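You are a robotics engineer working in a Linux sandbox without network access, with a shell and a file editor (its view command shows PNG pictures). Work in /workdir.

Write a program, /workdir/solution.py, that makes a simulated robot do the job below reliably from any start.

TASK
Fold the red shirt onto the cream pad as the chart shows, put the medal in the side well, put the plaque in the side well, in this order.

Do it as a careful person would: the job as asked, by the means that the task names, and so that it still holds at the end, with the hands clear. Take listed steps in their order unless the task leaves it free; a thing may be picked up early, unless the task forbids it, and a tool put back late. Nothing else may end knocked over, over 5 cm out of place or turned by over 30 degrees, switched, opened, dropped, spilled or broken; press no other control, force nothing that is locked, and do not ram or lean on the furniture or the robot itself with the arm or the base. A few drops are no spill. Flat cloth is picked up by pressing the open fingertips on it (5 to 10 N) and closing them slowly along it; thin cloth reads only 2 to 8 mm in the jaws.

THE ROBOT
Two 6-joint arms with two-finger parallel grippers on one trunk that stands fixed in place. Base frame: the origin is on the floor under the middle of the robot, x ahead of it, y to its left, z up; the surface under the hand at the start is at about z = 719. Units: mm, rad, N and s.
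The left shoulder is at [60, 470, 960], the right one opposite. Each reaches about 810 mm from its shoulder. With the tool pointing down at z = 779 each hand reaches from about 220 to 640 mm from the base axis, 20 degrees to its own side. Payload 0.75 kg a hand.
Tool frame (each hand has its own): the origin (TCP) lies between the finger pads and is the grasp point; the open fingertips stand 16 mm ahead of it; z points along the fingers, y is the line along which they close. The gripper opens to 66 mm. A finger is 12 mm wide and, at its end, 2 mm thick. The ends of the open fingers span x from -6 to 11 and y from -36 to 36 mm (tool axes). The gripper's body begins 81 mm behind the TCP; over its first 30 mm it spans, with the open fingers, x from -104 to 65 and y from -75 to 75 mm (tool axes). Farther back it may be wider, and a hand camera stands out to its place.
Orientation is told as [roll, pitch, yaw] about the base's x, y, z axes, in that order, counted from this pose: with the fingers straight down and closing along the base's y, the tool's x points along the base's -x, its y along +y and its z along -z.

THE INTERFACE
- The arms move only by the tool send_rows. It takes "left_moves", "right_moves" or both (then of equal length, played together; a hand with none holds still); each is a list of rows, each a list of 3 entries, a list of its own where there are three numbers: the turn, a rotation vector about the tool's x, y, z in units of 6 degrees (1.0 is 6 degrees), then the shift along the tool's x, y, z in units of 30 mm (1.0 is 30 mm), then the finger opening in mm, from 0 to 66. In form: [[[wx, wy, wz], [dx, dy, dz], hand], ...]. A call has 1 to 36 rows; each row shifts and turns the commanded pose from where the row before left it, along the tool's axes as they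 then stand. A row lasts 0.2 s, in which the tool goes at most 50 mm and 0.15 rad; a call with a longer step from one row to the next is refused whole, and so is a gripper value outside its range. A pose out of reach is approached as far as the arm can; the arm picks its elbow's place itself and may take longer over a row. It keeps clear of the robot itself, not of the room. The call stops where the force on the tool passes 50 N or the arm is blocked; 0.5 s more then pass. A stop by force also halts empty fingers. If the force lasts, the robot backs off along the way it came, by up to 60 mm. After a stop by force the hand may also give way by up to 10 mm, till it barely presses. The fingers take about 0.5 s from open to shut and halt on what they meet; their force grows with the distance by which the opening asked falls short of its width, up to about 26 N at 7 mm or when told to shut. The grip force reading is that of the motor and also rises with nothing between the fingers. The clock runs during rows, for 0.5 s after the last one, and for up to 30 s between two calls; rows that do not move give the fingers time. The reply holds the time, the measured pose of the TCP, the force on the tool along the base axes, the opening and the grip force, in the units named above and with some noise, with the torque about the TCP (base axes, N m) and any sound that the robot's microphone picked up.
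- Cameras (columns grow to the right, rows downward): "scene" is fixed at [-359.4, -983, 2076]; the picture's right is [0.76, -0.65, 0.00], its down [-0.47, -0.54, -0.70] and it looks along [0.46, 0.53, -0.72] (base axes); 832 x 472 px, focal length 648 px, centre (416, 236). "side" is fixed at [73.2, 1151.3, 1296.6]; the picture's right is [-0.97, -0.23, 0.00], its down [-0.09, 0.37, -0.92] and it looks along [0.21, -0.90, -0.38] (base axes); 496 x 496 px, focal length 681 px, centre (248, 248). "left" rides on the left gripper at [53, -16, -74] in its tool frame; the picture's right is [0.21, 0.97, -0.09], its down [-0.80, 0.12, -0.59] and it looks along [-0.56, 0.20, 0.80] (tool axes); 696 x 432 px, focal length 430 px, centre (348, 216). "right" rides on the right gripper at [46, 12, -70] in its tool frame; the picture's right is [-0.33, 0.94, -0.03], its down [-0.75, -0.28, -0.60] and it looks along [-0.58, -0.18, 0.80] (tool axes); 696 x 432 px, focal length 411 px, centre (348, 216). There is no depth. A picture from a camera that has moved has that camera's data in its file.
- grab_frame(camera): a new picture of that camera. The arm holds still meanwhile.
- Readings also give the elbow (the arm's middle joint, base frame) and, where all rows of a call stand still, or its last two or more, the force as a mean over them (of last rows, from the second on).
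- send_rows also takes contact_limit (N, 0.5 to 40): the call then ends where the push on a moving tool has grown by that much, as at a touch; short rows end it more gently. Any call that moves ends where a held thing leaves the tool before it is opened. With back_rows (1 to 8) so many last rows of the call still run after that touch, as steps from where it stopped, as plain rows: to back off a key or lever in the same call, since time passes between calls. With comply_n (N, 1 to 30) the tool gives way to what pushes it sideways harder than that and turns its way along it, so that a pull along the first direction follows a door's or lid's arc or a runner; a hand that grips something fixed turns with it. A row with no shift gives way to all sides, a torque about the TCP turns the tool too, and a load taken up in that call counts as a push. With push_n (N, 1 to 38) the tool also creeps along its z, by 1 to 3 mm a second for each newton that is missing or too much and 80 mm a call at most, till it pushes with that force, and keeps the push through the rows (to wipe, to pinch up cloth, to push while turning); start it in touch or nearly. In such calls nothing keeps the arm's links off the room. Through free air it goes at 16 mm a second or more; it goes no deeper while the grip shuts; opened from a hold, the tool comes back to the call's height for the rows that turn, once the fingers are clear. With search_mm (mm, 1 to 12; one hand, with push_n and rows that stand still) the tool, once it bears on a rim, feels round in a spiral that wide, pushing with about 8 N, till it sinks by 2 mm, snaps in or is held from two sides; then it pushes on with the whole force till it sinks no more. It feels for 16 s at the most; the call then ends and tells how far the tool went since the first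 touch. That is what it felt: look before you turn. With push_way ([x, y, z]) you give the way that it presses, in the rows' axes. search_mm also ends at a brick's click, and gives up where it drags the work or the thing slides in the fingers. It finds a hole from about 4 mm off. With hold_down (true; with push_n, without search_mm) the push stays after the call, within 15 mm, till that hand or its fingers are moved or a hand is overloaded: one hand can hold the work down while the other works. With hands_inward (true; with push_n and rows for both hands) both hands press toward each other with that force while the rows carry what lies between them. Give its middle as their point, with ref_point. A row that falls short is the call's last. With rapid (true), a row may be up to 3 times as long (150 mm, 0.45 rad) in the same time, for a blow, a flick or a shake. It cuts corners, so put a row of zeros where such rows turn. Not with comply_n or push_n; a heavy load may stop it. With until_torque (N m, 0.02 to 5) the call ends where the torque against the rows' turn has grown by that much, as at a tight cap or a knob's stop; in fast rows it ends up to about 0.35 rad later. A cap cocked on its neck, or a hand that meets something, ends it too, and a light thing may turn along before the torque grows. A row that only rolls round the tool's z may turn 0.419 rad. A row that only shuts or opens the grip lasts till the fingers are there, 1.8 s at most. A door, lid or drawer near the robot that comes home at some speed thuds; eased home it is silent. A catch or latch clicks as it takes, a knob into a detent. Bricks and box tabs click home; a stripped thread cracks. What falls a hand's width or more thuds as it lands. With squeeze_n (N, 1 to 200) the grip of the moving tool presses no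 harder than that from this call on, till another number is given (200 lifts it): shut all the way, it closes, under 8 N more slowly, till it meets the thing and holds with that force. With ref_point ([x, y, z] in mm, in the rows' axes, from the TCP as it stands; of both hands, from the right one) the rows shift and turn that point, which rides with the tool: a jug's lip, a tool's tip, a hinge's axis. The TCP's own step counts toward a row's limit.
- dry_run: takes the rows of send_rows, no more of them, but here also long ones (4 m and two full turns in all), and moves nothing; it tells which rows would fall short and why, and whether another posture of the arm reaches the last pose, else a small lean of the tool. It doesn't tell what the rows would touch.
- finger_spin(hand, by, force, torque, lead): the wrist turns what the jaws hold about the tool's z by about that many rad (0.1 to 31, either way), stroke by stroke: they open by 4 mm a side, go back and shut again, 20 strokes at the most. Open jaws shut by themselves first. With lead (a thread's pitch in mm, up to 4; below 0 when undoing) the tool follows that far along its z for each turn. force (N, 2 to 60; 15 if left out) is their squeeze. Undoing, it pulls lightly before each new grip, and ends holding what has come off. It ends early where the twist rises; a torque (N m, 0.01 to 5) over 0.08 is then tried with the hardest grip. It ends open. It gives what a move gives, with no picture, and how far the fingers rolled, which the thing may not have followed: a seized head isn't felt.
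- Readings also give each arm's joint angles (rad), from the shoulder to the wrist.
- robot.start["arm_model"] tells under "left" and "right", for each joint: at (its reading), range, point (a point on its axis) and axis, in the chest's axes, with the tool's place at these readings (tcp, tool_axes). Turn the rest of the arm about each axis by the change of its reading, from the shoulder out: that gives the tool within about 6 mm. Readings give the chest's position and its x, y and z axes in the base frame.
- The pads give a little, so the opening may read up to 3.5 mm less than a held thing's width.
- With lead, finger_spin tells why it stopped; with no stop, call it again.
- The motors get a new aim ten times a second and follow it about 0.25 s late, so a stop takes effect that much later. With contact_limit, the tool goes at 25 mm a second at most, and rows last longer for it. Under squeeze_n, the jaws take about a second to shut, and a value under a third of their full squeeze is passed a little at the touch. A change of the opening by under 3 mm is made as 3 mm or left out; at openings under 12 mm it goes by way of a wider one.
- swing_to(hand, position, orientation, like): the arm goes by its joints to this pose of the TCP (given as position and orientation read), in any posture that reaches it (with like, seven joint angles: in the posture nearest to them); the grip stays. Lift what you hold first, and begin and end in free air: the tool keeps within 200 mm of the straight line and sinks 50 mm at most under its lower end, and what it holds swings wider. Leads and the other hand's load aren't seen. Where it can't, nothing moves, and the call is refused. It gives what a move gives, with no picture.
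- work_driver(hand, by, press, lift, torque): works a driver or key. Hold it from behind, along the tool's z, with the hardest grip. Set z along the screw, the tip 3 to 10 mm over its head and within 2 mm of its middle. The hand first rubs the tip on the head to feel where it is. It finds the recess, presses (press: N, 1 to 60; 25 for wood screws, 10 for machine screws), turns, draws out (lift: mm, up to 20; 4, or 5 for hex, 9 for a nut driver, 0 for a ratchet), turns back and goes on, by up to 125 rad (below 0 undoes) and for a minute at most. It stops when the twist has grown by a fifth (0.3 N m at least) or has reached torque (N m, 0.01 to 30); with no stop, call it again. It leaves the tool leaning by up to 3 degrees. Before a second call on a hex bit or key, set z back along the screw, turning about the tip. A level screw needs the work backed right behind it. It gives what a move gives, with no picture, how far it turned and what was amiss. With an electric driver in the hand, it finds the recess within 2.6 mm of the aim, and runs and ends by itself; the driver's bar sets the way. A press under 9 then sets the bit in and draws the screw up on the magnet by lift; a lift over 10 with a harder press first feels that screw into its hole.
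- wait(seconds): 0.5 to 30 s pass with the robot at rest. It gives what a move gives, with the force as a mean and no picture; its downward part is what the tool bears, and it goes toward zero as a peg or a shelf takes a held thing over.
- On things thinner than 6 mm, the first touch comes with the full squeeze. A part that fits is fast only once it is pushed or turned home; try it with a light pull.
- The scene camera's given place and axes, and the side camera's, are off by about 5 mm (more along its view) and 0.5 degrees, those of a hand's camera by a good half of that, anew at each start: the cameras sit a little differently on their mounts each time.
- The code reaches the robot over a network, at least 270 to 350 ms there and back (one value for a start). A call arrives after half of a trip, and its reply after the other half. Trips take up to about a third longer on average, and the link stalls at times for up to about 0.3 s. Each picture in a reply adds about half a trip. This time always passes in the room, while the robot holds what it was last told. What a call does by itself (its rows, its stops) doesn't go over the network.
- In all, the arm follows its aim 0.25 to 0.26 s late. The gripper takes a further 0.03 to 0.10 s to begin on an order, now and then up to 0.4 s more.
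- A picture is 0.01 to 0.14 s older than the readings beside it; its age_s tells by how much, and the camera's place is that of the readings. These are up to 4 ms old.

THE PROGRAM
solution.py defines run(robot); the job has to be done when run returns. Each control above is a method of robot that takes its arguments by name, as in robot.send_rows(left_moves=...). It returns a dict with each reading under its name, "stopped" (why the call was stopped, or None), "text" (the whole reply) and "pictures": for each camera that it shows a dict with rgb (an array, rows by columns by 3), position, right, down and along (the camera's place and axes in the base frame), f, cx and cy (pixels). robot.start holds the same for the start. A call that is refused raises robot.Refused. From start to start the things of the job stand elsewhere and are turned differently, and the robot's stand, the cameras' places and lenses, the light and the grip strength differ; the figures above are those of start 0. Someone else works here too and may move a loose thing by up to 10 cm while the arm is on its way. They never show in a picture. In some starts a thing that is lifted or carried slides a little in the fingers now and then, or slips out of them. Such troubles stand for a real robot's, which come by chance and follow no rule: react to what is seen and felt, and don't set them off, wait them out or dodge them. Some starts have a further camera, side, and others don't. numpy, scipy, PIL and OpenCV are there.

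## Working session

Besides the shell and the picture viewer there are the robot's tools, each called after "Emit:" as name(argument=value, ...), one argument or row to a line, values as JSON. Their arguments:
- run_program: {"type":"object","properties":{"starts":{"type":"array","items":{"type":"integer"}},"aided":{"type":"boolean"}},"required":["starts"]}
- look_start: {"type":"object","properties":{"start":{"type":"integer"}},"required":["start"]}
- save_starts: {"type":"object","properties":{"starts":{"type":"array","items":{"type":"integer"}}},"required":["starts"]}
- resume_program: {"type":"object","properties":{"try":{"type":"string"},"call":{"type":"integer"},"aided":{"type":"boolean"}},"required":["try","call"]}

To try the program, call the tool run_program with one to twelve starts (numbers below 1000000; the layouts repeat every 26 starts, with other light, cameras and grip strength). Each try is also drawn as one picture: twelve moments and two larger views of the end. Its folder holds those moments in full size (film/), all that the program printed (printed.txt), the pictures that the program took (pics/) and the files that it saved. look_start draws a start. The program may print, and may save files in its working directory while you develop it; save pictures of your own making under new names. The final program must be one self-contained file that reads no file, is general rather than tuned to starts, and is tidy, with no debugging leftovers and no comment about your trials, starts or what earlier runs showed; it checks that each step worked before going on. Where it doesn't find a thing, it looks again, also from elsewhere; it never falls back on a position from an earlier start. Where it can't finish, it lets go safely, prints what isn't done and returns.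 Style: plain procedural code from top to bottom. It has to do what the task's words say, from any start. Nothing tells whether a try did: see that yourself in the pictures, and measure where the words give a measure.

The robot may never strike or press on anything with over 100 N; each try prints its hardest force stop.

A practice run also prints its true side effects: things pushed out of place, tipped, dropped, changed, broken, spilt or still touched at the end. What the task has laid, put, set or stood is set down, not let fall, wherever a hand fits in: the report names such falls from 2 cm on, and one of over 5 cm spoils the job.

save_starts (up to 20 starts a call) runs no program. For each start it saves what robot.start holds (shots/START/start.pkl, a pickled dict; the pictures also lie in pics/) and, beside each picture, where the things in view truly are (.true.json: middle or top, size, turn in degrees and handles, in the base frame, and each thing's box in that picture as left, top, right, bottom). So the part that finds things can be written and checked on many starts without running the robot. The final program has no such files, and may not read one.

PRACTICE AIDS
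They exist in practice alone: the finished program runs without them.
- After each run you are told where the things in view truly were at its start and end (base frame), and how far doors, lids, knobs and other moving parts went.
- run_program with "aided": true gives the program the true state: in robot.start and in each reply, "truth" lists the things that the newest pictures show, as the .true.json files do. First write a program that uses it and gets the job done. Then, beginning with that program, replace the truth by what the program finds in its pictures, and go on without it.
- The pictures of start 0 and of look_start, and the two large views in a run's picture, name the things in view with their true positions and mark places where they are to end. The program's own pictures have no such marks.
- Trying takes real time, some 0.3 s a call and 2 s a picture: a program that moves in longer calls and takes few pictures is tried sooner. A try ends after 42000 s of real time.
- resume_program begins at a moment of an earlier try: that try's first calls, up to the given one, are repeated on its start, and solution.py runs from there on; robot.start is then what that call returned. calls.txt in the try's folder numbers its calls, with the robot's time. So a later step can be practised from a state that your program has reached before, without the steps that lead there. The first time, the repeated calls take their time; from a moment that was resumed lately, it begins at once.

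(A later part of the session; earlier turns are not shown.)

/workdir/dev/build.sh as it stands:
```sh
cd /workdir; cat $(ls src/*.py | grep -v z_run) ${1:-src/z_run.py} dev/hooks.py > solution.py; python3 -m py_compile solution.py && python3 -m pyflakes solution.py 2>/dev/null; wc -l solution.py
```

```bash
cd /workdir && cat dev/mock.py | head -80 && cat dev/j.py && wc -l src/*.py && cat dev/final.sh
```

```text
# kinematic mock: checks code paths, reach, arm gap, deck gap on the surveyed layouts
exec(open('/workdir/dev/load.py').read())
import traceback
VERB='-v' in sys.argv
def say(*a):
    if VERB: print('   ',*a)
def truth_corners(): return np.zeros((5,2))
def shirt_truth(): return ''

M={}
def names(): return [f.name for f in traceback.extract_stack()]
def top_stage(): return [n for n in names() if n not in ('<module>','run','attempt','fold_shirt')][0]
def note(k,v):
    key=(top_stage(),k); M['worst'][key]=min(M['worst'].get(key,1e9),v)
class Robot:
    class Refused(Exception): pass
    def __init__(s):
        s.p={h:(rest(h)[0]-rest(h)[1]@TIP,rest(h)[1]) for h in HANDS}; s.w={h:66 for h in HANDS}; s.start=s.read()
    def read(s):
        r=dict(stopped=None,t=0)
        for h in HANDS:
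            q=inverse(h,(s.p[h][0]+s.p[h][1]@TIP,s.p[h][1])); tcp,R=forward(h,q+sag(h,q))[:2]
            tcp=tcp+UP*max(WORLD['z']+2-(tcp+R@TIP)[2],0)
            r.update({h+'_position':tcp,h+'_orientation':Rotation.from_matrix(R@DOWN).as_euler('xyz'),h+'_gripper_width':max(s.w[h],52 if 'carry_block' in names() else 3),h+'_grip_force':0,h+'_force':[0,0,0]})
        return r
    def grab_frame(s,**k): pass
    def send_rows(s,rapid=False,**k):
        n=len(k.get('left_moves') or k.get('right_moves')); M['rows']+=n; M['calls']+=1
        for i in range(n):
            for h in HANDS:
                if h+'_moves' in k:
                    w,d,g=k[h+'_moves'][i]; f=3 if rapid else 1
                    if np.linalg.norm(d)*30>50*f or np.linalg.norm(w)*.1047>.15*f or not 0<=g<=66: raise s.Refused('row %d %s %s %s'%(i,h,w,d))
                    p,R=s.p[h]; s.p[h]=p+R@np.array(d)*30,R@rot(np.radians(6)*np.array(w)); s.w[h]=g
            P={h:(s.p[h][0]+s.p[h][1]@TIP,s.p[h][1]) for h in HANDS}
            note('gap',arm_gap({h:inverse(h,P[h]) for h in HANDS})-12); note('deck',min(deck_gap(P[h]) for h in HANDS))
        return s.read()
wr0=within_reach
def within_reach(hand,pose,spare=1.):
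    r=wr0(hand,pose,spare); note('short '+hand,4-np.linalg.norm(r[0]-pose[0])); return r
def begin(robot):
    STATE.update(robot=robot,readings=robot.start)
    for h in HANDS: ARM[h]['error']=np.zeros(12); synchronise(h,66.)
def survey(): pass
def photograph(hand): return dict(hand=hand)
def cloth_shift(*a): return np.zeros(2)
def see_box(): look('left',out_of(WORLD['pad'],[0,30]),480,WORLD['pad'][2])
def poly(frame,pts):
    m=np.zeros(TOP.shape[:2],np.uint8); cv2.fillPoly(m,[np.round((out_of(np.array(frame),pts)-TOP[0,0])/2)[:,::-1].astype(np.int32)],1); return m>0
def wrapfn(n,after):
    f=globals()[n]
    def g(*a,**k):
        r=f(*a,**k); after(r,*a); return r
    g.__code__=g.__code__.replace(co_name='attempt'); globals()[n]=g
def shoved(r,hand,a,b,*_): M['heap'][:2]+=b-a; M['frame']=np.r_[b,WORLD['pad'][2]]
wrapfn('shove',shoved)
for n in ('lay_by_sleeves','fold_near_side','lay_across','fold_far_side','turn_strip','fold_in_half'): wrapfn(n,lambda r,*a: M.update(frame=r))
def cloth_map(shots,height):
    st=top_stage()
    if st in('take_sleeves',):
        c=poly(M['heap'],[[0,0],[-60,-35],[-100,-120],[-30,-205],[40,-205],[105,-120],[45,-50]] if 'shoot_cloth' in names() else [[62,-158],[-25,-152],[-80,0],[70,0]])
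    elif st in('open_collar','fold_near_side'):
        M['k']=M.get('k',0)+1
        top=[[-40,-356],[-75,-275],[-75,-170],[-40,-90]] if M['k']>1 else [[20,-222]]
        c=poly(M['frame'],[[0,8],[85,-28],[78,-70],[325,-72],[325,-372],[78,-375],[85,-417],[0,-463]]+top)
    elif st=='lay_across': c=poly(M['frame'],[[0,0],[395,0],[395,-240],[140,-240],[150,-280],[65,-330],[-15,-140],[-15,-35]])
    elif st=='fold_far_side': c=poly(M['frame'],[[0,0],[236,0],[238,-252],[280,-245],[328,-330],[220,-383],[142,-422],[38,-422],[0,-404]])
    elif st in('turn_strip','fold_in_half'): c=poly(M['frame'],[[210,-88],[210,88],[-194,88],[-216,50],[-210,0],[-216,-55],[-200,-88]])
    elif st in('tow_onto_pad','bring_to_box'): c=poly(M['frame'],rectangle(-108,108,-95,95))
    else: c=poly(WORLD['pad']+[12,5,.1]*np.array(M.pop('off',0)),rectangle(-108,108,-95,95))
    return c,c&False
def find_block(shot,name,near,radius): return WORLD[name]
def see_packet(f,h=16):
    c=see_cloth(f[:2],f[2]); return c,*fit_rectangle(c,f[2])
for r in runs(sys.argv[1] if len(sys.argv)>1 and sys.argv[1]!='-v' else '039'):
    L=loadcal(r); T=L['truth']; sh=T['red shirt']; A=np.array(sh['own_corners'][3][:2]); M.clear()
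    M.update(worst={},rows=0,calls=0,off=1,heap=np.r_[A,heading(A-sh['centre'][:2])-QUARTER+.08])
    for n in FACES: t=T[n]; WORLD[n]=np.r_[t['centre'][:2],np.radians(t['yaw'])+QUARTER*(t['size'][0]<t['size'][1])]
    def LAYOUT(): return L['start']%26
    try: run(Robot())
exec(open('/workdir/dev/load.py').read())
import re
ims=[]
for r in runs(sys.argv[1]):
    T=open(r+'/out.txt').read()
    if 'seehem' not in T: continue
    L=load(r); g=[s for s in L['shots'] if 'see_hem' in s['stage']]; WORLD.update(g[-1]['world'])
    st=np.array([float(v) for v in re.findall(r'\nhalf \[(.*?)\]',T)[-1].split()]); ex=float(re.findall(r'\nseehem ([-\d.]+)',T)[-1])
    G=grid((ex-140,-150),(ex+60,150),1.25); two=[]
    for s in g:
        im=from_above(s,(s['rgb']/ARM[s['hand']]['cast']*(0.5+0.5*ARM[s['hand']]['clear'][...,None])).astype(np.float32),out_of(st,G),6)
        two.append((255*np.clip(im/200,0,1)**.8).astype(np.uint8)[::-1,::-1])
    ims.append(label(np.hstack(two).copy(),L['start']))
montage(ims,3)
  369 src/a_arm.py
   58 src/b_cam.py
  167 src/c_cal.py
  234 src/d_see.py
  130 src/e_blocks.py
  276 src/f_cloth.py
  182 src/g_pack.py
   51 src/z_run.py
 1467 total
cd /workdir; cat src/*.py | grep -v '#DEV$' > solution.py; python3 -m py_compile solution.py; grep -n "say(\|V('\|truth" solution.py; wc -l solution.py; awk 'length>130' solution.py | wc -l
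```

```bash
cd /workdir && cat src/g_pack.py
```

```text
# ---------------------------------------------------------------- folding in half and laying on the pad

CHART_SIZE = np.array([220.0, 180.0])   # length and width of the folded shirt
TOW_SHEAR = 14.0   # towing drags the lower half this far to the right, so the collar is laid there beforehand


def see_strip(frame):
    """Map, frame and size of the shirt with both sides folded in."""
    cloth = see_cloth(frame[:2], frame[2], 10.0)
    strip, size = fit_rectangle(cloth, frame[2])
    if size[0] < 330 or not 125 < size[1] < 215:
        raise Trouble('the sides are not folded in')
    return cloth, strip, size


def see_packet(frame, height=16.0):
    """Map, frame and size of the folded shirt. The number on its chest tells its length from its width."""
    shots = shoot_cloth(frame[:2], frame[2], height, 450)
    cloth = cloth_map(shots, height)[0]
    number = blobs(~grown(~cloth, 15) & (evidence(shots, is_cloth, TOP, height + 10) < 0), 80)
    if not number:
        raise Trouble('the chest is not on top')
    upright = heading(np.linalg.eigh(np.cov(TOP[number[0]].T))[1][:, 1])
    return cloth, *fit_rectangle(cloth, frame[2] + wrap(upright - frame[2], np.pi))


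def fold_range(strip):
    """From where to where along the strip the two hands can carry its shoulders."""
    along = np.arange(-450, 250, 5.0)
    left, right = (out_of(strip, np.c_[along, np.full_like(along, 78 * SIDE[hand])]) for hand in HANDS)
    stretch = np.maximum(reach('left', left), reach('right', right))
    back = along[(stretch < 700) & (left[:, 0] > 228) & (into(WORLD['table'], left)[:, 0] > -130)]
    return back.min(initial=0), along[stretch < 678].max(initial=-200)


def plan_half_fold(strip, size):
    """The nearest frame for the strip that is on the table, clear of the box, and in both hands' reach."""
    options, half = [], size[0] / 2
    ends = np.array([[half - 50, 0], [50 - half, 0]])
    for frame in itertools.product(np.arange(420, 620, 10), np.arange(-140, 60, 10), np.arange(0.5, 1.2, 0.05)):
        frame = np.array(frame)
        corners = out_of(frame, rectangle(-1, 1, -1, 1) * size / 2)
        press, left = out_of(frame, [ends[0], [25 - half, 78]])
        faults = [*(-5 - into(WORLD['table'], corners)[:, 0]), *(corners[:, 1] + 15 - box_edge(corners[:, 0])), 300 - left[0],
                  (reach('left', press) - 675) / 2, reach('left', left) - 635, (358 - np.ptp(fold_range(frame))) / 3]
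        sliding = np.sum((into(frame, out_of(strip, ends)) - ends) ** 2)
        options.append((np.sum(np.maximum(faults, 0) ** 2) + sliding / 1500, frame))
    return min(options, key=lambda option: option[0])[1]


def turn_strip(strip):
    """Press two fingertips on the strip and slide it round till its collar is near the robot."""
    cloth, strip, size = see_strip(strip)
    goal = plan_half_fold(strip, size)
    say('turn', strip, size, goal, into(strip, truth_corners()).round().tolist())  #DEV

    def both(share, heights):
        frame = strip + (goal - strip) * share
        out = size[0] / 2 - 55 + 9 * share ** 0.4
        return {hand: at(hand, out_of(frame, [out * SIDE[hand], 0]), heights[hand], frame[2] - QUARTER) for hand in HANDS}

    swing(both(0, dict.fromkeys(HANDS, 100)))
    pressed = touch_down(both(0, dict.fromkeys(HANDS, 2)), 3.0)
    move(*[both(share, {hand: pressed[hand][0][2] - WORLD['z'] for hand in HANDS}) for share in np.linspace(0, 1, 10) ** 1.3])
    move({hand: raised(aim(hand), 90) for hand in HANDS})
    return goal


def collar_offset(local):
    """How far the middle between the collar's two tips lies to the left in the strip."""
    hull = cv2.convexHull(local.astype(np.float32))[:, 0]
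    middles, spans = (hull + np.roll(hull, 1, 0)) / 2, abs(hull - np.roll(hull, 1, 0))[:, 1]
    return np.clip(middles[np.argmax(spans * (middles[:, 0] < hull[:, 0].min() + 30)), 1], -20, 20)


def hem_shift(strip, corner):
    """How far the hem's right corner lies off this place in the strip's frame, as seen past the shut fingers."""
    shifts = grid((-55, -40), (45, 130), 2)
    places = out_of(strip, shifts + corner)
    left, right = (photograph(hand) for hand in HANDS)
    seen = evidence([left], is_cloth, places, 8.0) + from_above(right, 2 * is_cloth(right).astype(np.float32) - 1, places, 8.0)
    enclosed = seen[:, ::-1].cumsum(0).cumsum(1)[:, ::-1]
    say('seehem', *corner, shifts.reshape(-1, 2)[enclosed.argmax()], enclosed.max(), into(strip, truth_corners()).round().tolist())  #DEV
    return np.clip(shifts.reshape(-1, 2)[enclosed.argmax()], -28, [18, 28]) * (enclosed.max() > 200)


def fold_in_half(strip):
    """Take the strip by its shoulders, draw it near, and roll the collar over to the hem, which brings the chest on top."""
    cloth, strip, size = see_strip(strip)
    say('half', strip, size, into(strip, truth_corners()).round().tolist())  #DEV
    local = into(strip, TOP[cloth])
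    across = local[abs(local[:, 0] + size[0] / 2 - 40) < 10, 1]
    sides, leans = {'left': across.max() - 7, 'right': across.min() + 11}, {'left': 0.35, 'right': 0.0}
    pinch({hand: edge_grip(hand, cloth, out_of(strip, [45 - size[0] / 2, sides[hand]]), strip[2] - QUARTER, 36.0, 12.0, 0.3, leans[hand])
           for hand in HANDS}, cloth)
    held = into(strip, [aim(hand)[0] for hand in HANDS])
    start, aside = held[:, 0].mean(), -TOW_SHEAR - 0.3 * collar_offset(local)

    def both(x, height, turn, opening=0.0):
        poses = {}
        for hand, (along, y) in zip(HANDS, held):
            place = np.array([x + (along - start) * np.cos(turn), y + 4 * SIDE[hand]])
            place += np.array([5 * SIDE[hand], aside]) * max(turn - 1, 0) / (np.pi - 1)
            poses[hand] = at(hand, out_of(strip, place), height - (along - start) * np.sin(turn), strip[2] - QUARTER, opening,
                             0.15 + leans[hand])
        return poses

    back, end = fold_range(strip)
    lead = 18 + 0.4 * np.ptp(held[:, 0])   # by how much the collar's tip comes to lie ahead of the fingers
    stroke = 6 - 2 * start - lead
    height = np.interp(stroke - (end - back), [20, 50, 76, 104], [85, 120, 150, 185])   # lifting draws the strip in as well
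    back = end - stroke + np.interp(height, [85, 120, 150, 185], [20, 50, 76, 104])
    move(both(start, 45, 0.7), both(back, height, 1.0), both(back + 100, height, 1.7))
    check_hold(HANDS)
    say('hem', end, 'back', back, 'height', height, 'held', held.round().tolist(), into(strip, truth_corners()).round().tolist())  #DEV
    halt = both(end - 85, 77, 2.45)
    point, R, _ = halt['right']
    halt['right'] = point, rot([*turned([0.38, 0], strip[2]), 0]) @ R, 0.0   # leaning so, its camera shows the hem's corner
    move(both(end - 150, 90, 2.2), halt)
    end, aside = hem_shift(strip, [end + lead, local[local[:, 0] > size[0] / 2 - 55, 1].min()]) + [end, aside]
    move(both(end - 50, 70, 2.6), both(end - 14, 42, 2.9), both(end, 22, np.pi))
    check_hold(HANDS)
    move(*[both(end + x, height, np.pi, 22.0) for x, height in ((0, 22), (10, 22), (35, 24), (35, 100))])
    return np.r_[out_of(strip, [end - 85, 0]), strip[2]]


def bring_to_box(packet):
    """Slide the folded shirt to the side of the box, with the left end of its fold leading."""
    pad = WORLD['pad']
    for _ in range(3):
        cloth, packet, size = see_packet(packet)
        say('square', packet, size, into(packet, truth_corners()).round().tolist())  #DEV
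        if packet[2] < pad[2] + 0.15:
            break
        x, y = into(pad, packet)
        goal = out_of(pad, [np.clip(x, min(0, (y + 355) * 0.7), 70), min(y, -355)])
        turn = max(pad[2] - 0.3 - packet[2], -1.5)
        shove('right', packet[:2], goal, -turn / 2, turn, 8.0)
        packet = np.r_[goal, packet[2] + 0.7 * turn]
    return packet


def tow_onto_pad(packet):
    """Take the folded shirt by the left end of its fold and draw it over the well, in a curve that leaves it square."""
    see_box()
    pad = WORLD['pad']
    cloth, packet, size = see_packet(packet)
    say('packet', packet, size, into(packet, truth_corners()).round().tolist())  #DEV
    swing({'right': rest('right')})
    inside = outmost(TOP[cloth], packet[2] + 2.36) + turned([20, -20], packet[2])
    pinch({'left': edge_grip('left', cloth, inside, packet[2] + QUARTER, 46.0, 10.0, 0.4, 0.0)}, cloth, 5.0)
    held, yaw = into(packet, aim('left')[0]) + [0, 5], wrap(yaw_of(aim('left')) - packet[2])
    way = [(into(pad, aim('left')[0]), 55, packet[2] - pad[2]), ((75, -150), 60, -0.6), ((75, 10), 60, -0.8),
           (held + [125, 4], 60, -0.65), (held + [25, 2], 50, -0.1), (held, PAD_TOP + 12, 0.0)]
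    say('held', held, 'start', way[0][0])  #DEV
    move(*[{'left': at('left', out_of(pad, xy), height, yaw + pad[2] + turn, 0.0, 0.0)} for xy, height, turn in way], step=20)
    check_hold(['left'])
    let_go(['left'])


def smooth_on_pad():
    """Pat down the ridge that the pinch has left, stroke the collar flat, and check how the shirt lies."""
    pad = WORLD['pad']
    packet = see_packet(pad, PAD_TOP + 14)[1]
    if abs(into(pad, packet)).max() > 45:
        raise Trouble('the shirt is not on the pad')
    places = out_of(packet, list(itertools.product((20, -15, -45, -70), (-42, 42))))
    pats = [at('left', xy, PAD_TOP + 7, packet[2], 50.0, 0.0) for xy in places]
    stroke = [at('left', out_of(packet, [x, 0]), PAD_TOP + height, packet[2], 60.0, 0.0)
              for x, height in ((20, 57), (35, 24), (115, 24), (115, 100))]
    swing({'left': raised(pats[0], 80)})
    move(*[{'left': raised(pose, height)} for pose in pats for height in (50, 50, 0, 0, 50)], *[{'left': pose} for pose in stroke])
    cloth, packet, size = see_packet(pad, PAD_TOP + 14)
    say('onpad', into(pad, packet), np.degrees(packet[2] - pad[2]), size, into(pad, truth_corners()).round().tolist())  #DEV
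    offset, askew = np.linalg.norm(into(pad, packet)), np.degrees(abs(packet[2] - pad[2]))
    overhang = (abs(into(packet, TOP[cloth])) - size / 2).max()
    print(f'The shirt is {size[0]:.0f} by {size[1]:.0f} mm, {offset:.0f} mm off the middle and {askew:.0f} degrees askew; '
          f'it sticks out by {overhang:.0f} mm at most.')
    if max(*abs(size - CHART_SIZE), offset) > 25 or askew > 12 or overhang > 15:
        print('Not done: folding the shirt as neatly as the chart shows.')
```

```bash
cd /workdir && sed -i 's/^def cloth_shift(\*a): return np.zeros(2)/&\ndef hem_shift(*a): return np.zeros(2)/' dev/mock.py && sh dev/build.sh && timeout 550 python3 dev/mock.py 2>&1 | cut -c1-260 | tail -30
```

```text
1520 solution.py
The shirt is 217 by 191 mm, 0 mm off the middle and 1 degrees askew; it sticks out by 1 mm at most.
0 calls 166 rows 1090 {}
The shirt is 216 by 190 mm, 0 mm off the middle and 0 degrees askew; it sticks out by 1 mm at most.
1 calls 174 rows 1129 {}
The shirt is 217 by 191 mm, 0 mm off the middle and 0 degrees askew; it sticks out by 1 mm at most.
2 calls 176 rows 1135 {}
The shirt is 217 by 190 mm, 0 mm off the middle and 0 degrees askew; it sticks out by 1 mm at most.
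3 calls 167 rows 1070 {'turn_strip short left': -5}
The shirt is 217 by 192 mm, 0 mm off the middle and 0 degrees askew; it sticks out by 1 mm at most.
5 calls 174 rows 1132 {}
The shirt is 216 by 192 mm, 0 mm off the middle and 0 degrees askew; it sticks out by 1 mm at most.
7 calls 174 rows 1144 {}
The shirt is 218 by 191 mm, 0 mm off the middle and 0 degrees askew; it sticks out by 1 mm at most.
10 calls 174 rows 1173 {}
The shirt is 219 by 191 mm, 0 mm off the middle and 0 degrees askew; it sticks out by 1 mm at most.
17 calls 173 rows 1144 {'lay_by_sleeves short right': -22}
The shirt is 217 by 190 mm, 0 mm off the middle and 0 degrees askew; it sticks out by 1 mm at most.
20 calls 167 rows 1098 {'lay_by_sleeves short right': -48}
The shirt is 217 by 189 mm, 0 mm off the middle and 0 degrees askew; it sticks out by 1 mm at most.
22 calls 167 rows 1071 {'turn_strip short left': -7}
The shirt is 217 by 191 mm, 0 mm off the middle and 1 degrees askew; it sticks out by 1 mm at most.
24 calls 174 rows 1150 {'lay_by_sleeves short right': -100}
The shirt is 217 by 191 mm, 0 mm off the middle and 0 degrees askew; it sticks out by 1 mm at most.
25 calls 166 rows 1085 {}
```

Emit:
run_program(
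  starts=[468,469,470,474,475,476,477,479,484,485,489,492],
  aided=true,
)

```text
start 468: the program ran to its end; ended at 510 s after 261 calls; force stops 0; side effects: none; picture: runs/060_start468/film.png
truly, at the start (base frame, mm): red shirt middle [338.0, -97.0, 741.0], its own corners (two of the hem, then the upper outer ends) [[286.0, -117.0, 722.0], [342.0, -92.0, 721.0], [366.0, -161.0, 720.0], [302.0, 21.0, 721.0]], the middle of its top edge [386.0, -65.0, 721.0], 22% lying open; medal middle [260.0, -348.0, 728.0], turned -116.0 degrees; side well top [426.0, 289.0, 725.0], turned -94.0 degrees; plaque middle [420.0, -305.0, 728.0], turned 114.0 degrees; spray bottle middle [517.0, -772.0, 994.0], turned -54.0 degrees
truly, at the end (base frame, mm): red shirt middle [428.0, 442.0, 748.0], its own corners (two of the hem, then the upper outer ends) [[538.0, 469.0, 747.0], [540.0, 425.0, 756.0], [449.0, 502.0, 749.0], [441.0, 399.0, 750.0]], the middle of its top edge [523.0, 433.0, 754.0], 25% lying open; medal middle [480.0, 283.0, 734.0], turned -3.0 degrees; side well top [426.0, 288.0, 725.0], turned -94.0 degrees; plaque middle [379.0, 291.0, 734.0], turned 86.0 degrees; pad middle [437.0, 441.0, 733.0]; shadow box middle [434.0, 398.0, 735.0], turned -94.0 degrees; spray bottle middle [517.0, -772.0, 994.0], turned -54.0 degrees
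truly, parts that move: white frame strut turns from 0 (shut) to 38 (open) degrees: 38.4 at the start, 38.4 to 38.4 on the way, 38.4 at the end
The shirt is 209 by 169 mm, 4 mm off the middle and 3 degrees askew; it sticks out by 10 mm at most.

start 469: the program ran to its end; ended at 537 s after 267 calls; force stops 0; side effects: none; picture: runs/060_start469/film.png
truly, at the start (base frame, mm): red shirt middle [354.0, -26.0, 742.0], its own corners (two of the hem, then the upper outer ends) [[301.0, -45.0, 723.0], [358.0, -21.0, 722.0], [380.0, -91.0, 721.0], [321.0, 92.0, 721.0]], the middle of its top edge [403.0, 4.0, 722.0], 22% lying open; medal middle [426.0, -229.0, 730.0], turned -90.0 degrees; side well top [427.0, 333.0, 726.0], turned -92.0 degrees; plaque middle [267.0, -283.0, 729.0], turned 63.0 degrees
truly, at the end (base frame, mm): red shirt middle [437.0, 489.0, 750.0], its own corners (two of the hem, then the upper outer ends) [[535.0, 516.0, 748.0], [534.0, 467.0, 754.0], [441.0, 522.0, 746.0], [449.0, 434.0, 752.0]], the middle of its top edge [539.0, 482.0, 749.0], 26% lying open; medal middle [480.0, 331.0, 736.0], turned -1.0 degrees; side well top [426.0, 333.0, 726.0], turned -92.0 degrees; plaque middle [378.0, 333.0, 735.0], turned 88.0 degrees; shadow box middle [430.0, 443.0, 736.0], turned -92.0 degrees; pad middle [431.0, 486.0, 734.0]
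truly, parts that move: white frame strut turns from 0 (shut) to 38 (open) degrees: 38.4 at the start, 38.4 to 38.4 on the way, 38.4 at the end
The shirt is 206 by 182 mm, 8 mm off the middle and 2 degrees askew; it sticks out by 5 mm at most.

start 470: the program ran to its end; ended at 536 s after 269 calls; force stops 0; side effects: none; picture: runs/060_start470/film.png
truly, at the start (base frame, mm): red shirt middle [407.0, -23.0, 748.0], its own corners (two of the hem, then the upper outer ends) [[352.0, -31.0, 729.0], [412.0, -19.0, 728.0], [421.0, -92.0, 727.0], [397.0, 100.0, 727.0]], the middle of its top edge [461.0, -2.0, 728.0], 22% lying open; medal middle [433.0, -235.0, 735.0], turned -121.0 degrees; side well top [485.0, 293.0, 732.0], turned -101.0 degrees; plaque middle [283.0, -255.0, 734.0], turned 167.0 degrees; shadow box middle [506.0, 402.0, 742.0], turned -101.0 degrees
truly, at the end (base frame, mm): red shirt middle [515.0, 447.0, 755.0], its own corners (two of the hem, then the upper outer ends) [[606.0, 448.0, 756.0], [600.0, 406.0, 756.0], [549.0, 526.0, 748.0], [548.0, 408.0, 757.0]], the middle of its top edge [615.0, 409.0, 757.0], 27% lying open; medal middle [534.0, 282.0, 741.0], turned -100.0 degrees; side well top [485.0, 293.0, 732.0], turned -101.0 degrees; plaque middle [443.0, 301.0, 740.0], turned 80.0 degrees; shadow box middle [505.0, 402.0, 742.0], turned -101.0 degrees; pad middle [513.0, 444.0, 740.0]
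truly, parts that move: white frame strut turns from 0 (shut) to 38 (open) degrees: 38.4 at the start, 38.4 to 38.4 on the way, 38.4 at the end
The shirt is 206 by 183 mm, 4 mm off the middle and 0 degrees askew; it sticks out by 20 mm at most.
Not done: folding the shirt as neatly as the chart shows.

start 474: the program ran to its end; ended at 559 s after 270 calls; force stops 0; side effects: none; picture: runs/060_start474/film.png
truly, at the start (base frame, mm): red shirt middle [445.0, 117.0, 748.0], its own corners (two of the hem, then the upper outer ends) [[394.0, 96.0, 729.0], [450.0, 122.0, 728.0], [475.0, 53.0, 727.0], [407.0, 234.0, 727.0]], the middle of its top edge [493.0, 150.0, 728.0], 22% lying open; medal middle [609.0, -136.0, 736.0], turned -73.0 degrees; side well top [348.0, 410.0, 732.0], turned -85.0 degrees; plaque middle [501.0, -168.0, 734.0], turned 25.0 degrees; shadow box middle [339.0, 520.0, 742.0], turned -85.0 degrees; pad middle [336.0, 563.0, 740.0]
truly, at the end (base frame, mm): red shirt middle [326.0, 569.0, 756.0], its own corners (two of the hem, then the upper outer ends) [[435.0, 602.0, 756.0], [434.0, 541.0, 754.0], [315.0, 564.0, 749.0], [332.0, 541.0, 756.0]], the middle of its top edge [424.0, 593.0, 763.0], 28% lying open; medal middle [395.0, 418.0, 742.0], turned -176.0 degrees; side well top [347.0, 412.0, 732.0], turned -86.0 degrees; plaque middle [300.0, 409.0, 740.0], turned -86.0 degrees; shadow box middle [339.0, 522.0, 742.0], turned -86.0 degrees; pad middle [336.0, 565.0, 740.0]
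truly, parts that move: spray bottle trigger turns from 0 (shut) to 20 (open) degrees: -0 at the start, -0 to -0 on the way, -0 at the end
Carrying the plaque: a move was stopped in row 7 (right hand): the held thing left the tool; the commanded pose is now the measured one
The shirt is 211 by 189 mm, 6 mm off the middle and 3 degrees askew; it sticks out by 13 mm at most.

start 475: the program ran to its end; ended at 508 s after 256 calls; force stops 0; side effects: none; picture: runs/060_start475/film.png
truly, at the start (base frame, mm): red shirt middle [350.0, 160.0, 738.0], its own corners (two of the hem, then the upper outer ends) [[295.0, 149.0, 719.0], [355.0, 165.0, 717.0], [367.0, 92.0, 717.0], [334.0, 282.0, 717.0]], the middle of its top edge [403.0, 183.0, 718.0], 22% lying open; medal middle [244.0, -200.0, 726.0], turned -119.0 degrees; side well top [393.0, 459.0, 722.0], turned -99.0 degrees; plaque middle [400.0, -154.0, 725.0], turned 161.0 degrees; shadow box middle [411.0, 568.0, 732.0], turned -99.0 degrees
truly, at the end (base frame, mm): red shirt middle [417.0, 608.0, 745.0], its own corners (two of the hem, then the upper outer ends) [[528.0, 602.0, 746.0], [501.0, 559.0, 744.0], [432.0, 620.0, 741.0], [425.0, 591.0, 743.0]], the middle of its top edge [520.0, 621.0, 751.0], 30% lying open; medal middle [445.0, 448.0, 732.0], turned 171.0 degrees; side well top [393.0, 460.0, 722.0], turned -99.0 degrees; plaque middle [350.0, 468.0, 731.0], turned 80.0 degrees; shadow box middle [411.0, 569.0, 732.0], turned -99.0 degrees; spray bottle middle [560.0, -674.0, 991.0], turned -4.0 degrees; pad middle [418.0, 611.0, 730.0]
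truly, parts that move: white frame strut turns from 0 (shut) to 38 (open) degrees: 38.4 at the start, 38.4 to 38.4 on the way, 38.4 at the end
The shirt is 212 by 204 mm, 5 mm off the middle and 5 degrees askew; it sticks out by 19 mm at most.
Not done: folding the shirt as neatly as the chart shows.

start 476: the program ran to its end; ended at 518 s after 260 calls; force stops 0; side effects: none; picture: runs/060_start476/film.png
truly, at the start (base frame, mm): red shirt middle [399.0, -20.0, 746.0], its own corners (two of the hem, then the upper outer ends) [[344.0, -24.0, 727.0], [405.0, -16.0, 726.0], [408.0, -90.0, 726.0], [400.0, 103.0, 726.0]], the middle of its top edge [455.0, -4.0, 726.0], 22% lying open; medal middle [324.0, -254.0, 735.0], turned -107.0 degrees; side well top [395.0, 351.0, 730.0], turned -89.0 degrees; plaque middle [437.0, -257.0, 733.0], turned -157.0 degrees; shadow box middle [392.0, 461.0, 740.0], turned -89.0 degrees
truly, at the end (base frame, mm): red shirt middle [388.0, 508.0, 753.0], its own corners (two of the hem, then the upper outer ends) [[497.0, 540.0, 764.0], [481.0, 487.0, 752.0], [398.0, 569.0, 752.0], [398.0, 467.0, 756.0]], the middle of its top edge [486.0, 517.0, 755.0], 27% lying open; medal middle [446.0, 355.0, 741.0], turned -88.0 degrees; side well top [395.0, 351.0, 730.0], turned -89.0 degrees; plaque middle [347.0, 351.0, 739.0], turned 91.0 degrees; shadow box middle [392.0, 462.0, 740.0], turned -89.0 degrees; pad middle [390.0, 505.0, 738.0]
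truly, parts that move: spray bottle trigger turns from 0 (shut) to 20 (open) degrees: -0 at the start, -0 to -0 on the way, -0 at the end; white frame strut turns from 0 (shut) to 38 (open) degrees: 38.4 at the start, 38.4 to 38.4 on the way, 38.4 at the end
The shirt is 209 by 188 mm, 4 mm off the middle and 0 degrees askew; it sticks out by 9 mm at most.

start 477: the program ran to its end; ended at 572 s after 286 calls; force stops 0; side effects: none; picture: runs/060_start477/film.png
truly, at the start (base frame, mm): red shirt middle [448.0, 23.0, 733.0], its own corners (two of the hem, then the upper outer ends) [[412.0, -20.0, 714.0], [449.0, 30.0, 712.0], [504.0, -19.0, 712.0], [359.0, 108.0, 712.0]], the middle of its top edge [474.0, 74.0, 713.0], 22% lying open; medal middle [395.0, -269.0, 721.0], turned -99.0 degrees; side well top [452.0, 256.0, 717.0], turned -85.0 degrees; plaque middle [561.0, -321.0, 719.0], turned 158.0 degrees; shadow box middle [443.0, 366.0, 727.0], turned -85.0 degrees
truly, at the end (base frame, mm): red shirt middle [430.0, 407.0, 740.0], its own corners (two of the hem, then the upper outer ends) [[550.0, 450.0, 744.0], [530.0, 421.0, 739.0], [448.0, 429.0, 734.0], [445.0, 371.0, 744.0]], the middle of its top edge [515.0, 419.0, 741.0], 27% lying open; medal middle [505.0, 261.0, 727.0], turned 4.0 degrees; side well top [452.0, 256.0, 717.0], turned -86.0 degrees; plaque middle [405.0, 256.0, 725.0], turned 95.0 degrees; pad middle [440.0, 409.0, 725.0]; shadow box middle [443.0, 367.0, 727.0], turned -86.0 degrees
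truly, parts that move: white frame strut turns from 0 (shut) to 38 (open) degrees: 38.4 at the start, 38.4 to 38.4 on the way, 38.4 at the end; spray bottle trigger turns from 0 (shut) to 20 (open) degrees: -0 at the start, -0 to -0 on the way, -0 at the end
The shirt is 215 by 176 mm, 3 mm off the middle and 5 degrees askew; it sticks out by 15 mm at most.
Not done: folding the shirt as neatly as the chart shows.

start 479: the program ran to its end; ended at 507 s after 255 calls; force stops 0; side effects: none; picture: runs/060_start479/film.png
truly, at the start (base frame, mm): red shirt middle [326.0, -104.0, 743.0], its own corners (two of the hem, then the upper outer ends) [[280.0, -134.0, 724.0], [329.0, -97.0, 723.0], [368.0, -160.0, 722.0], [266.0, 3.0, 723.0]], the middle of its top edge [366.0, -62.0, 723.0], 22% lying open; medal middle [304.0, -270.0, 731.0], turned -99.0 degrees; side well top [435.0, 284.0, 727.0], turned -97.0 degrees; plaque middle [424.0, -330.0, 729.0], turned 145.0 degrees
truly, at the end (base frame, mm): red shirt middle [448.0, 437.0, 749.0], its own corners (two of the hem, then the upper outer ends) [[550.0, 438.0, 749.0], [549.0, 379.0, 744.0], [462.0, 489.0, 750.0], [468.0, 400.0, 751.0]], the middle of its top edge [547.0, 441.0, 752.0], 28% lying open; medal middle [489.0, 278.0, 737.0], turned -97.0 degrees; side well top [435.0, 286.0, 727.0], turned -97.0 degrees; plaque middle [390.0, 293.0, 735.0], turned 83.0 degrees; pad middle [453.0, 438.0, 735.0]; shadow box middle [449.0, 395.0, 737.0], turned -97.0 degrees
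truly, parts that move: white frame strut turns from 0 (shut) to 38 (open) degrees: 38.4 at the start, 38.4 to 38.4 on the way, 38.4 at the end
The shirt is 203 by 193 mm, 4 mm off the middle and 2 degrees askew; it sticks out by 25 mm at most.
Not done: folding the shirt as neatly as the chart shows.

start 484: the program ran to its end; ended at 573 s after 277 calls; force stops 0; side effects: none; picture: runs/060_start484/film.png
truly, at the start (base frame, mm): red shirt middle [462.0, 2.0, 749.0], its own corners (two of the hem, then the upper outer ends) [[413.0, -24.0, 730.0], [466.0, 8.0, 729.0], [499.0, -58.0, 728.0], [412.0, 114.0, 728.0]], the middle of its top edge [506.0, 39.0, 729.0], 22% lying open; medal middle [363.0, -279.0, 737.0], turned -119.0 degrees; plaque middle [519.0, -271.0, 736.0], turned -77.0 degrees
truly, at the end (base frame, mm): red shirt middle [479.0, 462.0, 756.0], its own corners (two of the hem, then the upper outer ends) [[565.0, 438.0, 753.0], [577.0, 392.0, 750.0], [488.0, 529.0, 754.0], [524.0, 440.0, 758.0]], the middle of its top edge [585.0, 444.0, 754.0], 28% lying open; medal middle [525.0, 306.0, 743.0], turned -95.0 degrees; side well top [475.0, 310.0, 733.0], turned -95.0 degrees; plaque middle [426.0, 316.0, 742.0], turned -95.0 degrees; shadow box middle [485.0, 420.0, 743.0], turned -95.0 degrees; pad middle [489.0, 462.0, 741.0]; spray bottle trigger middle [628.0, -691.0, 1092.0], turned to -0.0 degrees (shut 0.0, open 20.0); spray bottle middle [646.0, -724.0, 1002.0], turned -62.0 degrees
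truly, parts that move: spray bottle trigger turns from 0 (shut) to 20 (open) degrees: -0 at the start, -0 to -0 on the way, -0 at the end; white frame strut turns from 0 (shut) to 38 (open) degrees: 38.4 at the start, 38.4 to 38.4 on the way, 38.4 at the end
The shirt is 211 by 194 mm, 11 mm off the middle and 7 degrees askew; it sticks out by 20 mm at most.
Not done: folding the shirt as neatly as the chart shows.

start 485: the program ran to its end; ended at 507 s after 256 calls; force stops 0; side effects: none; picture: runs/060_start485/film.png
truly, at the start (base frame, mm): red shirt middle [491.0, 34.0, 747.0], its own corners (two of the hem, then the upper outer ends) [[458.0, -11.0, 728.0], [492.0, 41.0, 727.0], [550.0, -4.0, 726.0], [397.0, 113.0, 727.0]], the middle of its top edge [514.0, 87.0, 727.0], 22% lying open; medal middle [444.0, -271.0, 736.0], turned -47.0 degrees; side well top [402.0, 383.0, 731.0], turned -73.0 degrees; plaque middle [649.0, -212.0, 734.0], turned 84.0 degrees; shadow box middle [370.0, 489.0, 741.0], turned -73.0 degrees; pad middle [358.0, 530.0, 739.0]
truly, at the end (base frame, mm): red shirt middle [352.0, 520.0, 754.0], its own corners (two of the hem, then the upper outer ends) [[452.0, 579.0, 756.0], [470.0, 514.0, 751.0], [337.0, 578.0, 752.0], [365.0, 493.0, 756.0]], the middle of its top edge [447.0, 534.0, 750.0], 26% lying open; medal middle [448.0, 399.0, 742.0], turned 17.0 degrees; side well top [402.0, 383.0, 731.0], turned -73.0 degrees; plaque middle [359.0, 370.0, 740.0], turned -74.0 degrees; shadow box middle [370.0, 489.0, 741.0], turned -73.0 degrees; pad middle [358.0, 530.0, 739.0]
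truly, parts that move: white frame strut turns from 0 (shut) to 38 (open) degrees: 38.4 at the start, 38.4 to 38.4 on the way, 38.4 at the end
The shirt is 210 by 179 mm, 11 mm off the middle and 7 degrees askew; it sticks out by 14 mm at most.

start 489: the program ran to its end; ended at 520 s after 256 calls; force stops 0; side effects: none; picture: runs/060_start489/film.png
truly, at the start (base frame, mm): red shirt middle [364.0, -192.0, 746.0], its own corners (two of the hem, then the upper outer ends) [[308.0, -191.0, 727.0], [370.0, -188.0, 726.0], [367.0, -262.0, 725.0], [373.0, -69.0, 725.0]], the middle of its top edge [420.0, -180.0, 726.0], 22% lying open; medal middle [275.0, -448.0, 734.0], turned -125.0 degrees; side well top [423.0, 246.0, 730.0], turned -100.0 degrees; plaque middle [399.0, -482.0, 732.0], turned -171.0 degrees
truly, at the end (base frame, mm): red shirt middle [441.0, 401.0, 753.0], its own corners (two of the hem, then the upper outer ends) [[555.0, 418.0, 756.0], [553.0, 369.0, 756.0], [485.0, 476.0, 753.0], [444.0, 329.0, 758.0]], the middle of its top edge [535.0, 389.0, 753.0], 26% lying open; medal middle [474.0, 236.0, 740.0], turned -10.0 degrees; side well top [423.0, 246.0, 730.0], turned -100.0 degrees; plaque middle [378.0, 252.0, 738.0], turned -100.0 degrees; pad middle [448.0, 397.0, 738.0]; shadow box middle [441.0, 355.0, 740.0], turned -100.0 degrees
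truly, parts that move: spray bottle trigger turns from 0 (shut) to 20 (open) degrees: -0 at the start, -0 to -0 on the way, -0 at the end
The shirt is 212 by 165 mm, 4 mm off the middle and 0 degrees askew; it sticks out by 9 mm at most.
Carrying the plaque: a move was stopped in row 18 (right hand): the held thing left the tool; the commanded pose is now the measured one

start 492: the program ran to its end; ended at 526 s after 268 calls; force stops 0; side effects: none; picture: runs/060_start492/film.png
truly, at the start (base frame, mm): red shirt middle [517.0, 45.0, 735.0], its own corners (two of the hem, then the upper outer ends) [[466.0, 22.0, 716.0], [521.0, 51.0, 715.0], [549.0, -17.0, 715.0], [473.0, 160.0, 715.0]], the middle of its top edge [563.0, 80.0, 715.0], 22% lying open; medal middle [389.0, -242.0, 722.0], turned -114.0 degrees; side well top [562.0, 307.0, 719.0], turned -93.0 degrees; plaque middle [538.0, -277.0, 722.0], turned -96.0 degrees; shadow box middle [567.0, 417.0, 729.0], turned -93.0 degrees; pad middle [570.0, 460.0, 727.0]
truly, at the end (base frame, mm): red shirt middle [570.0, 447.0, 742.0], its own corners (two of the hem, then the upper outer ends) [[685.0, 475.0, 742.0], [675.0, 411.0, 746.0], [571.0, 421.0, 740.0], [572.0, 417.0, 746.0]], the middle of its top edge [654.0, 439.0, 737.0], 27% lying open; medal middle [613.0, 305.0, 728.0], turned -93.0 degrees; side well top [562.0, 307.0, 719.0], turned -93.0 degrees; plaque middle [517.0, 308.0, 728.0], turned -93.0 degrees; pad middle [569.0, 460.0, 727.0]; shadow box middle [567.0, 417.0, 729.0], turned -93.0 degrees
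truly, parts that move: spray bottle trigger turns from 0 (shut) to 20 (open) degrees: -0 at the start, -0 to -0 on the way, -0 at the end; white frame strut turns from 0 (shut) to 38 (open) degrees: 38.5 at the start, 38.5 to 38.5 on the way, 38.5 at the end
The shirt is 213 by 182 mm, 14 mm off the middle and 5 degrees askew; it sticks out by 8 mm at most.
```

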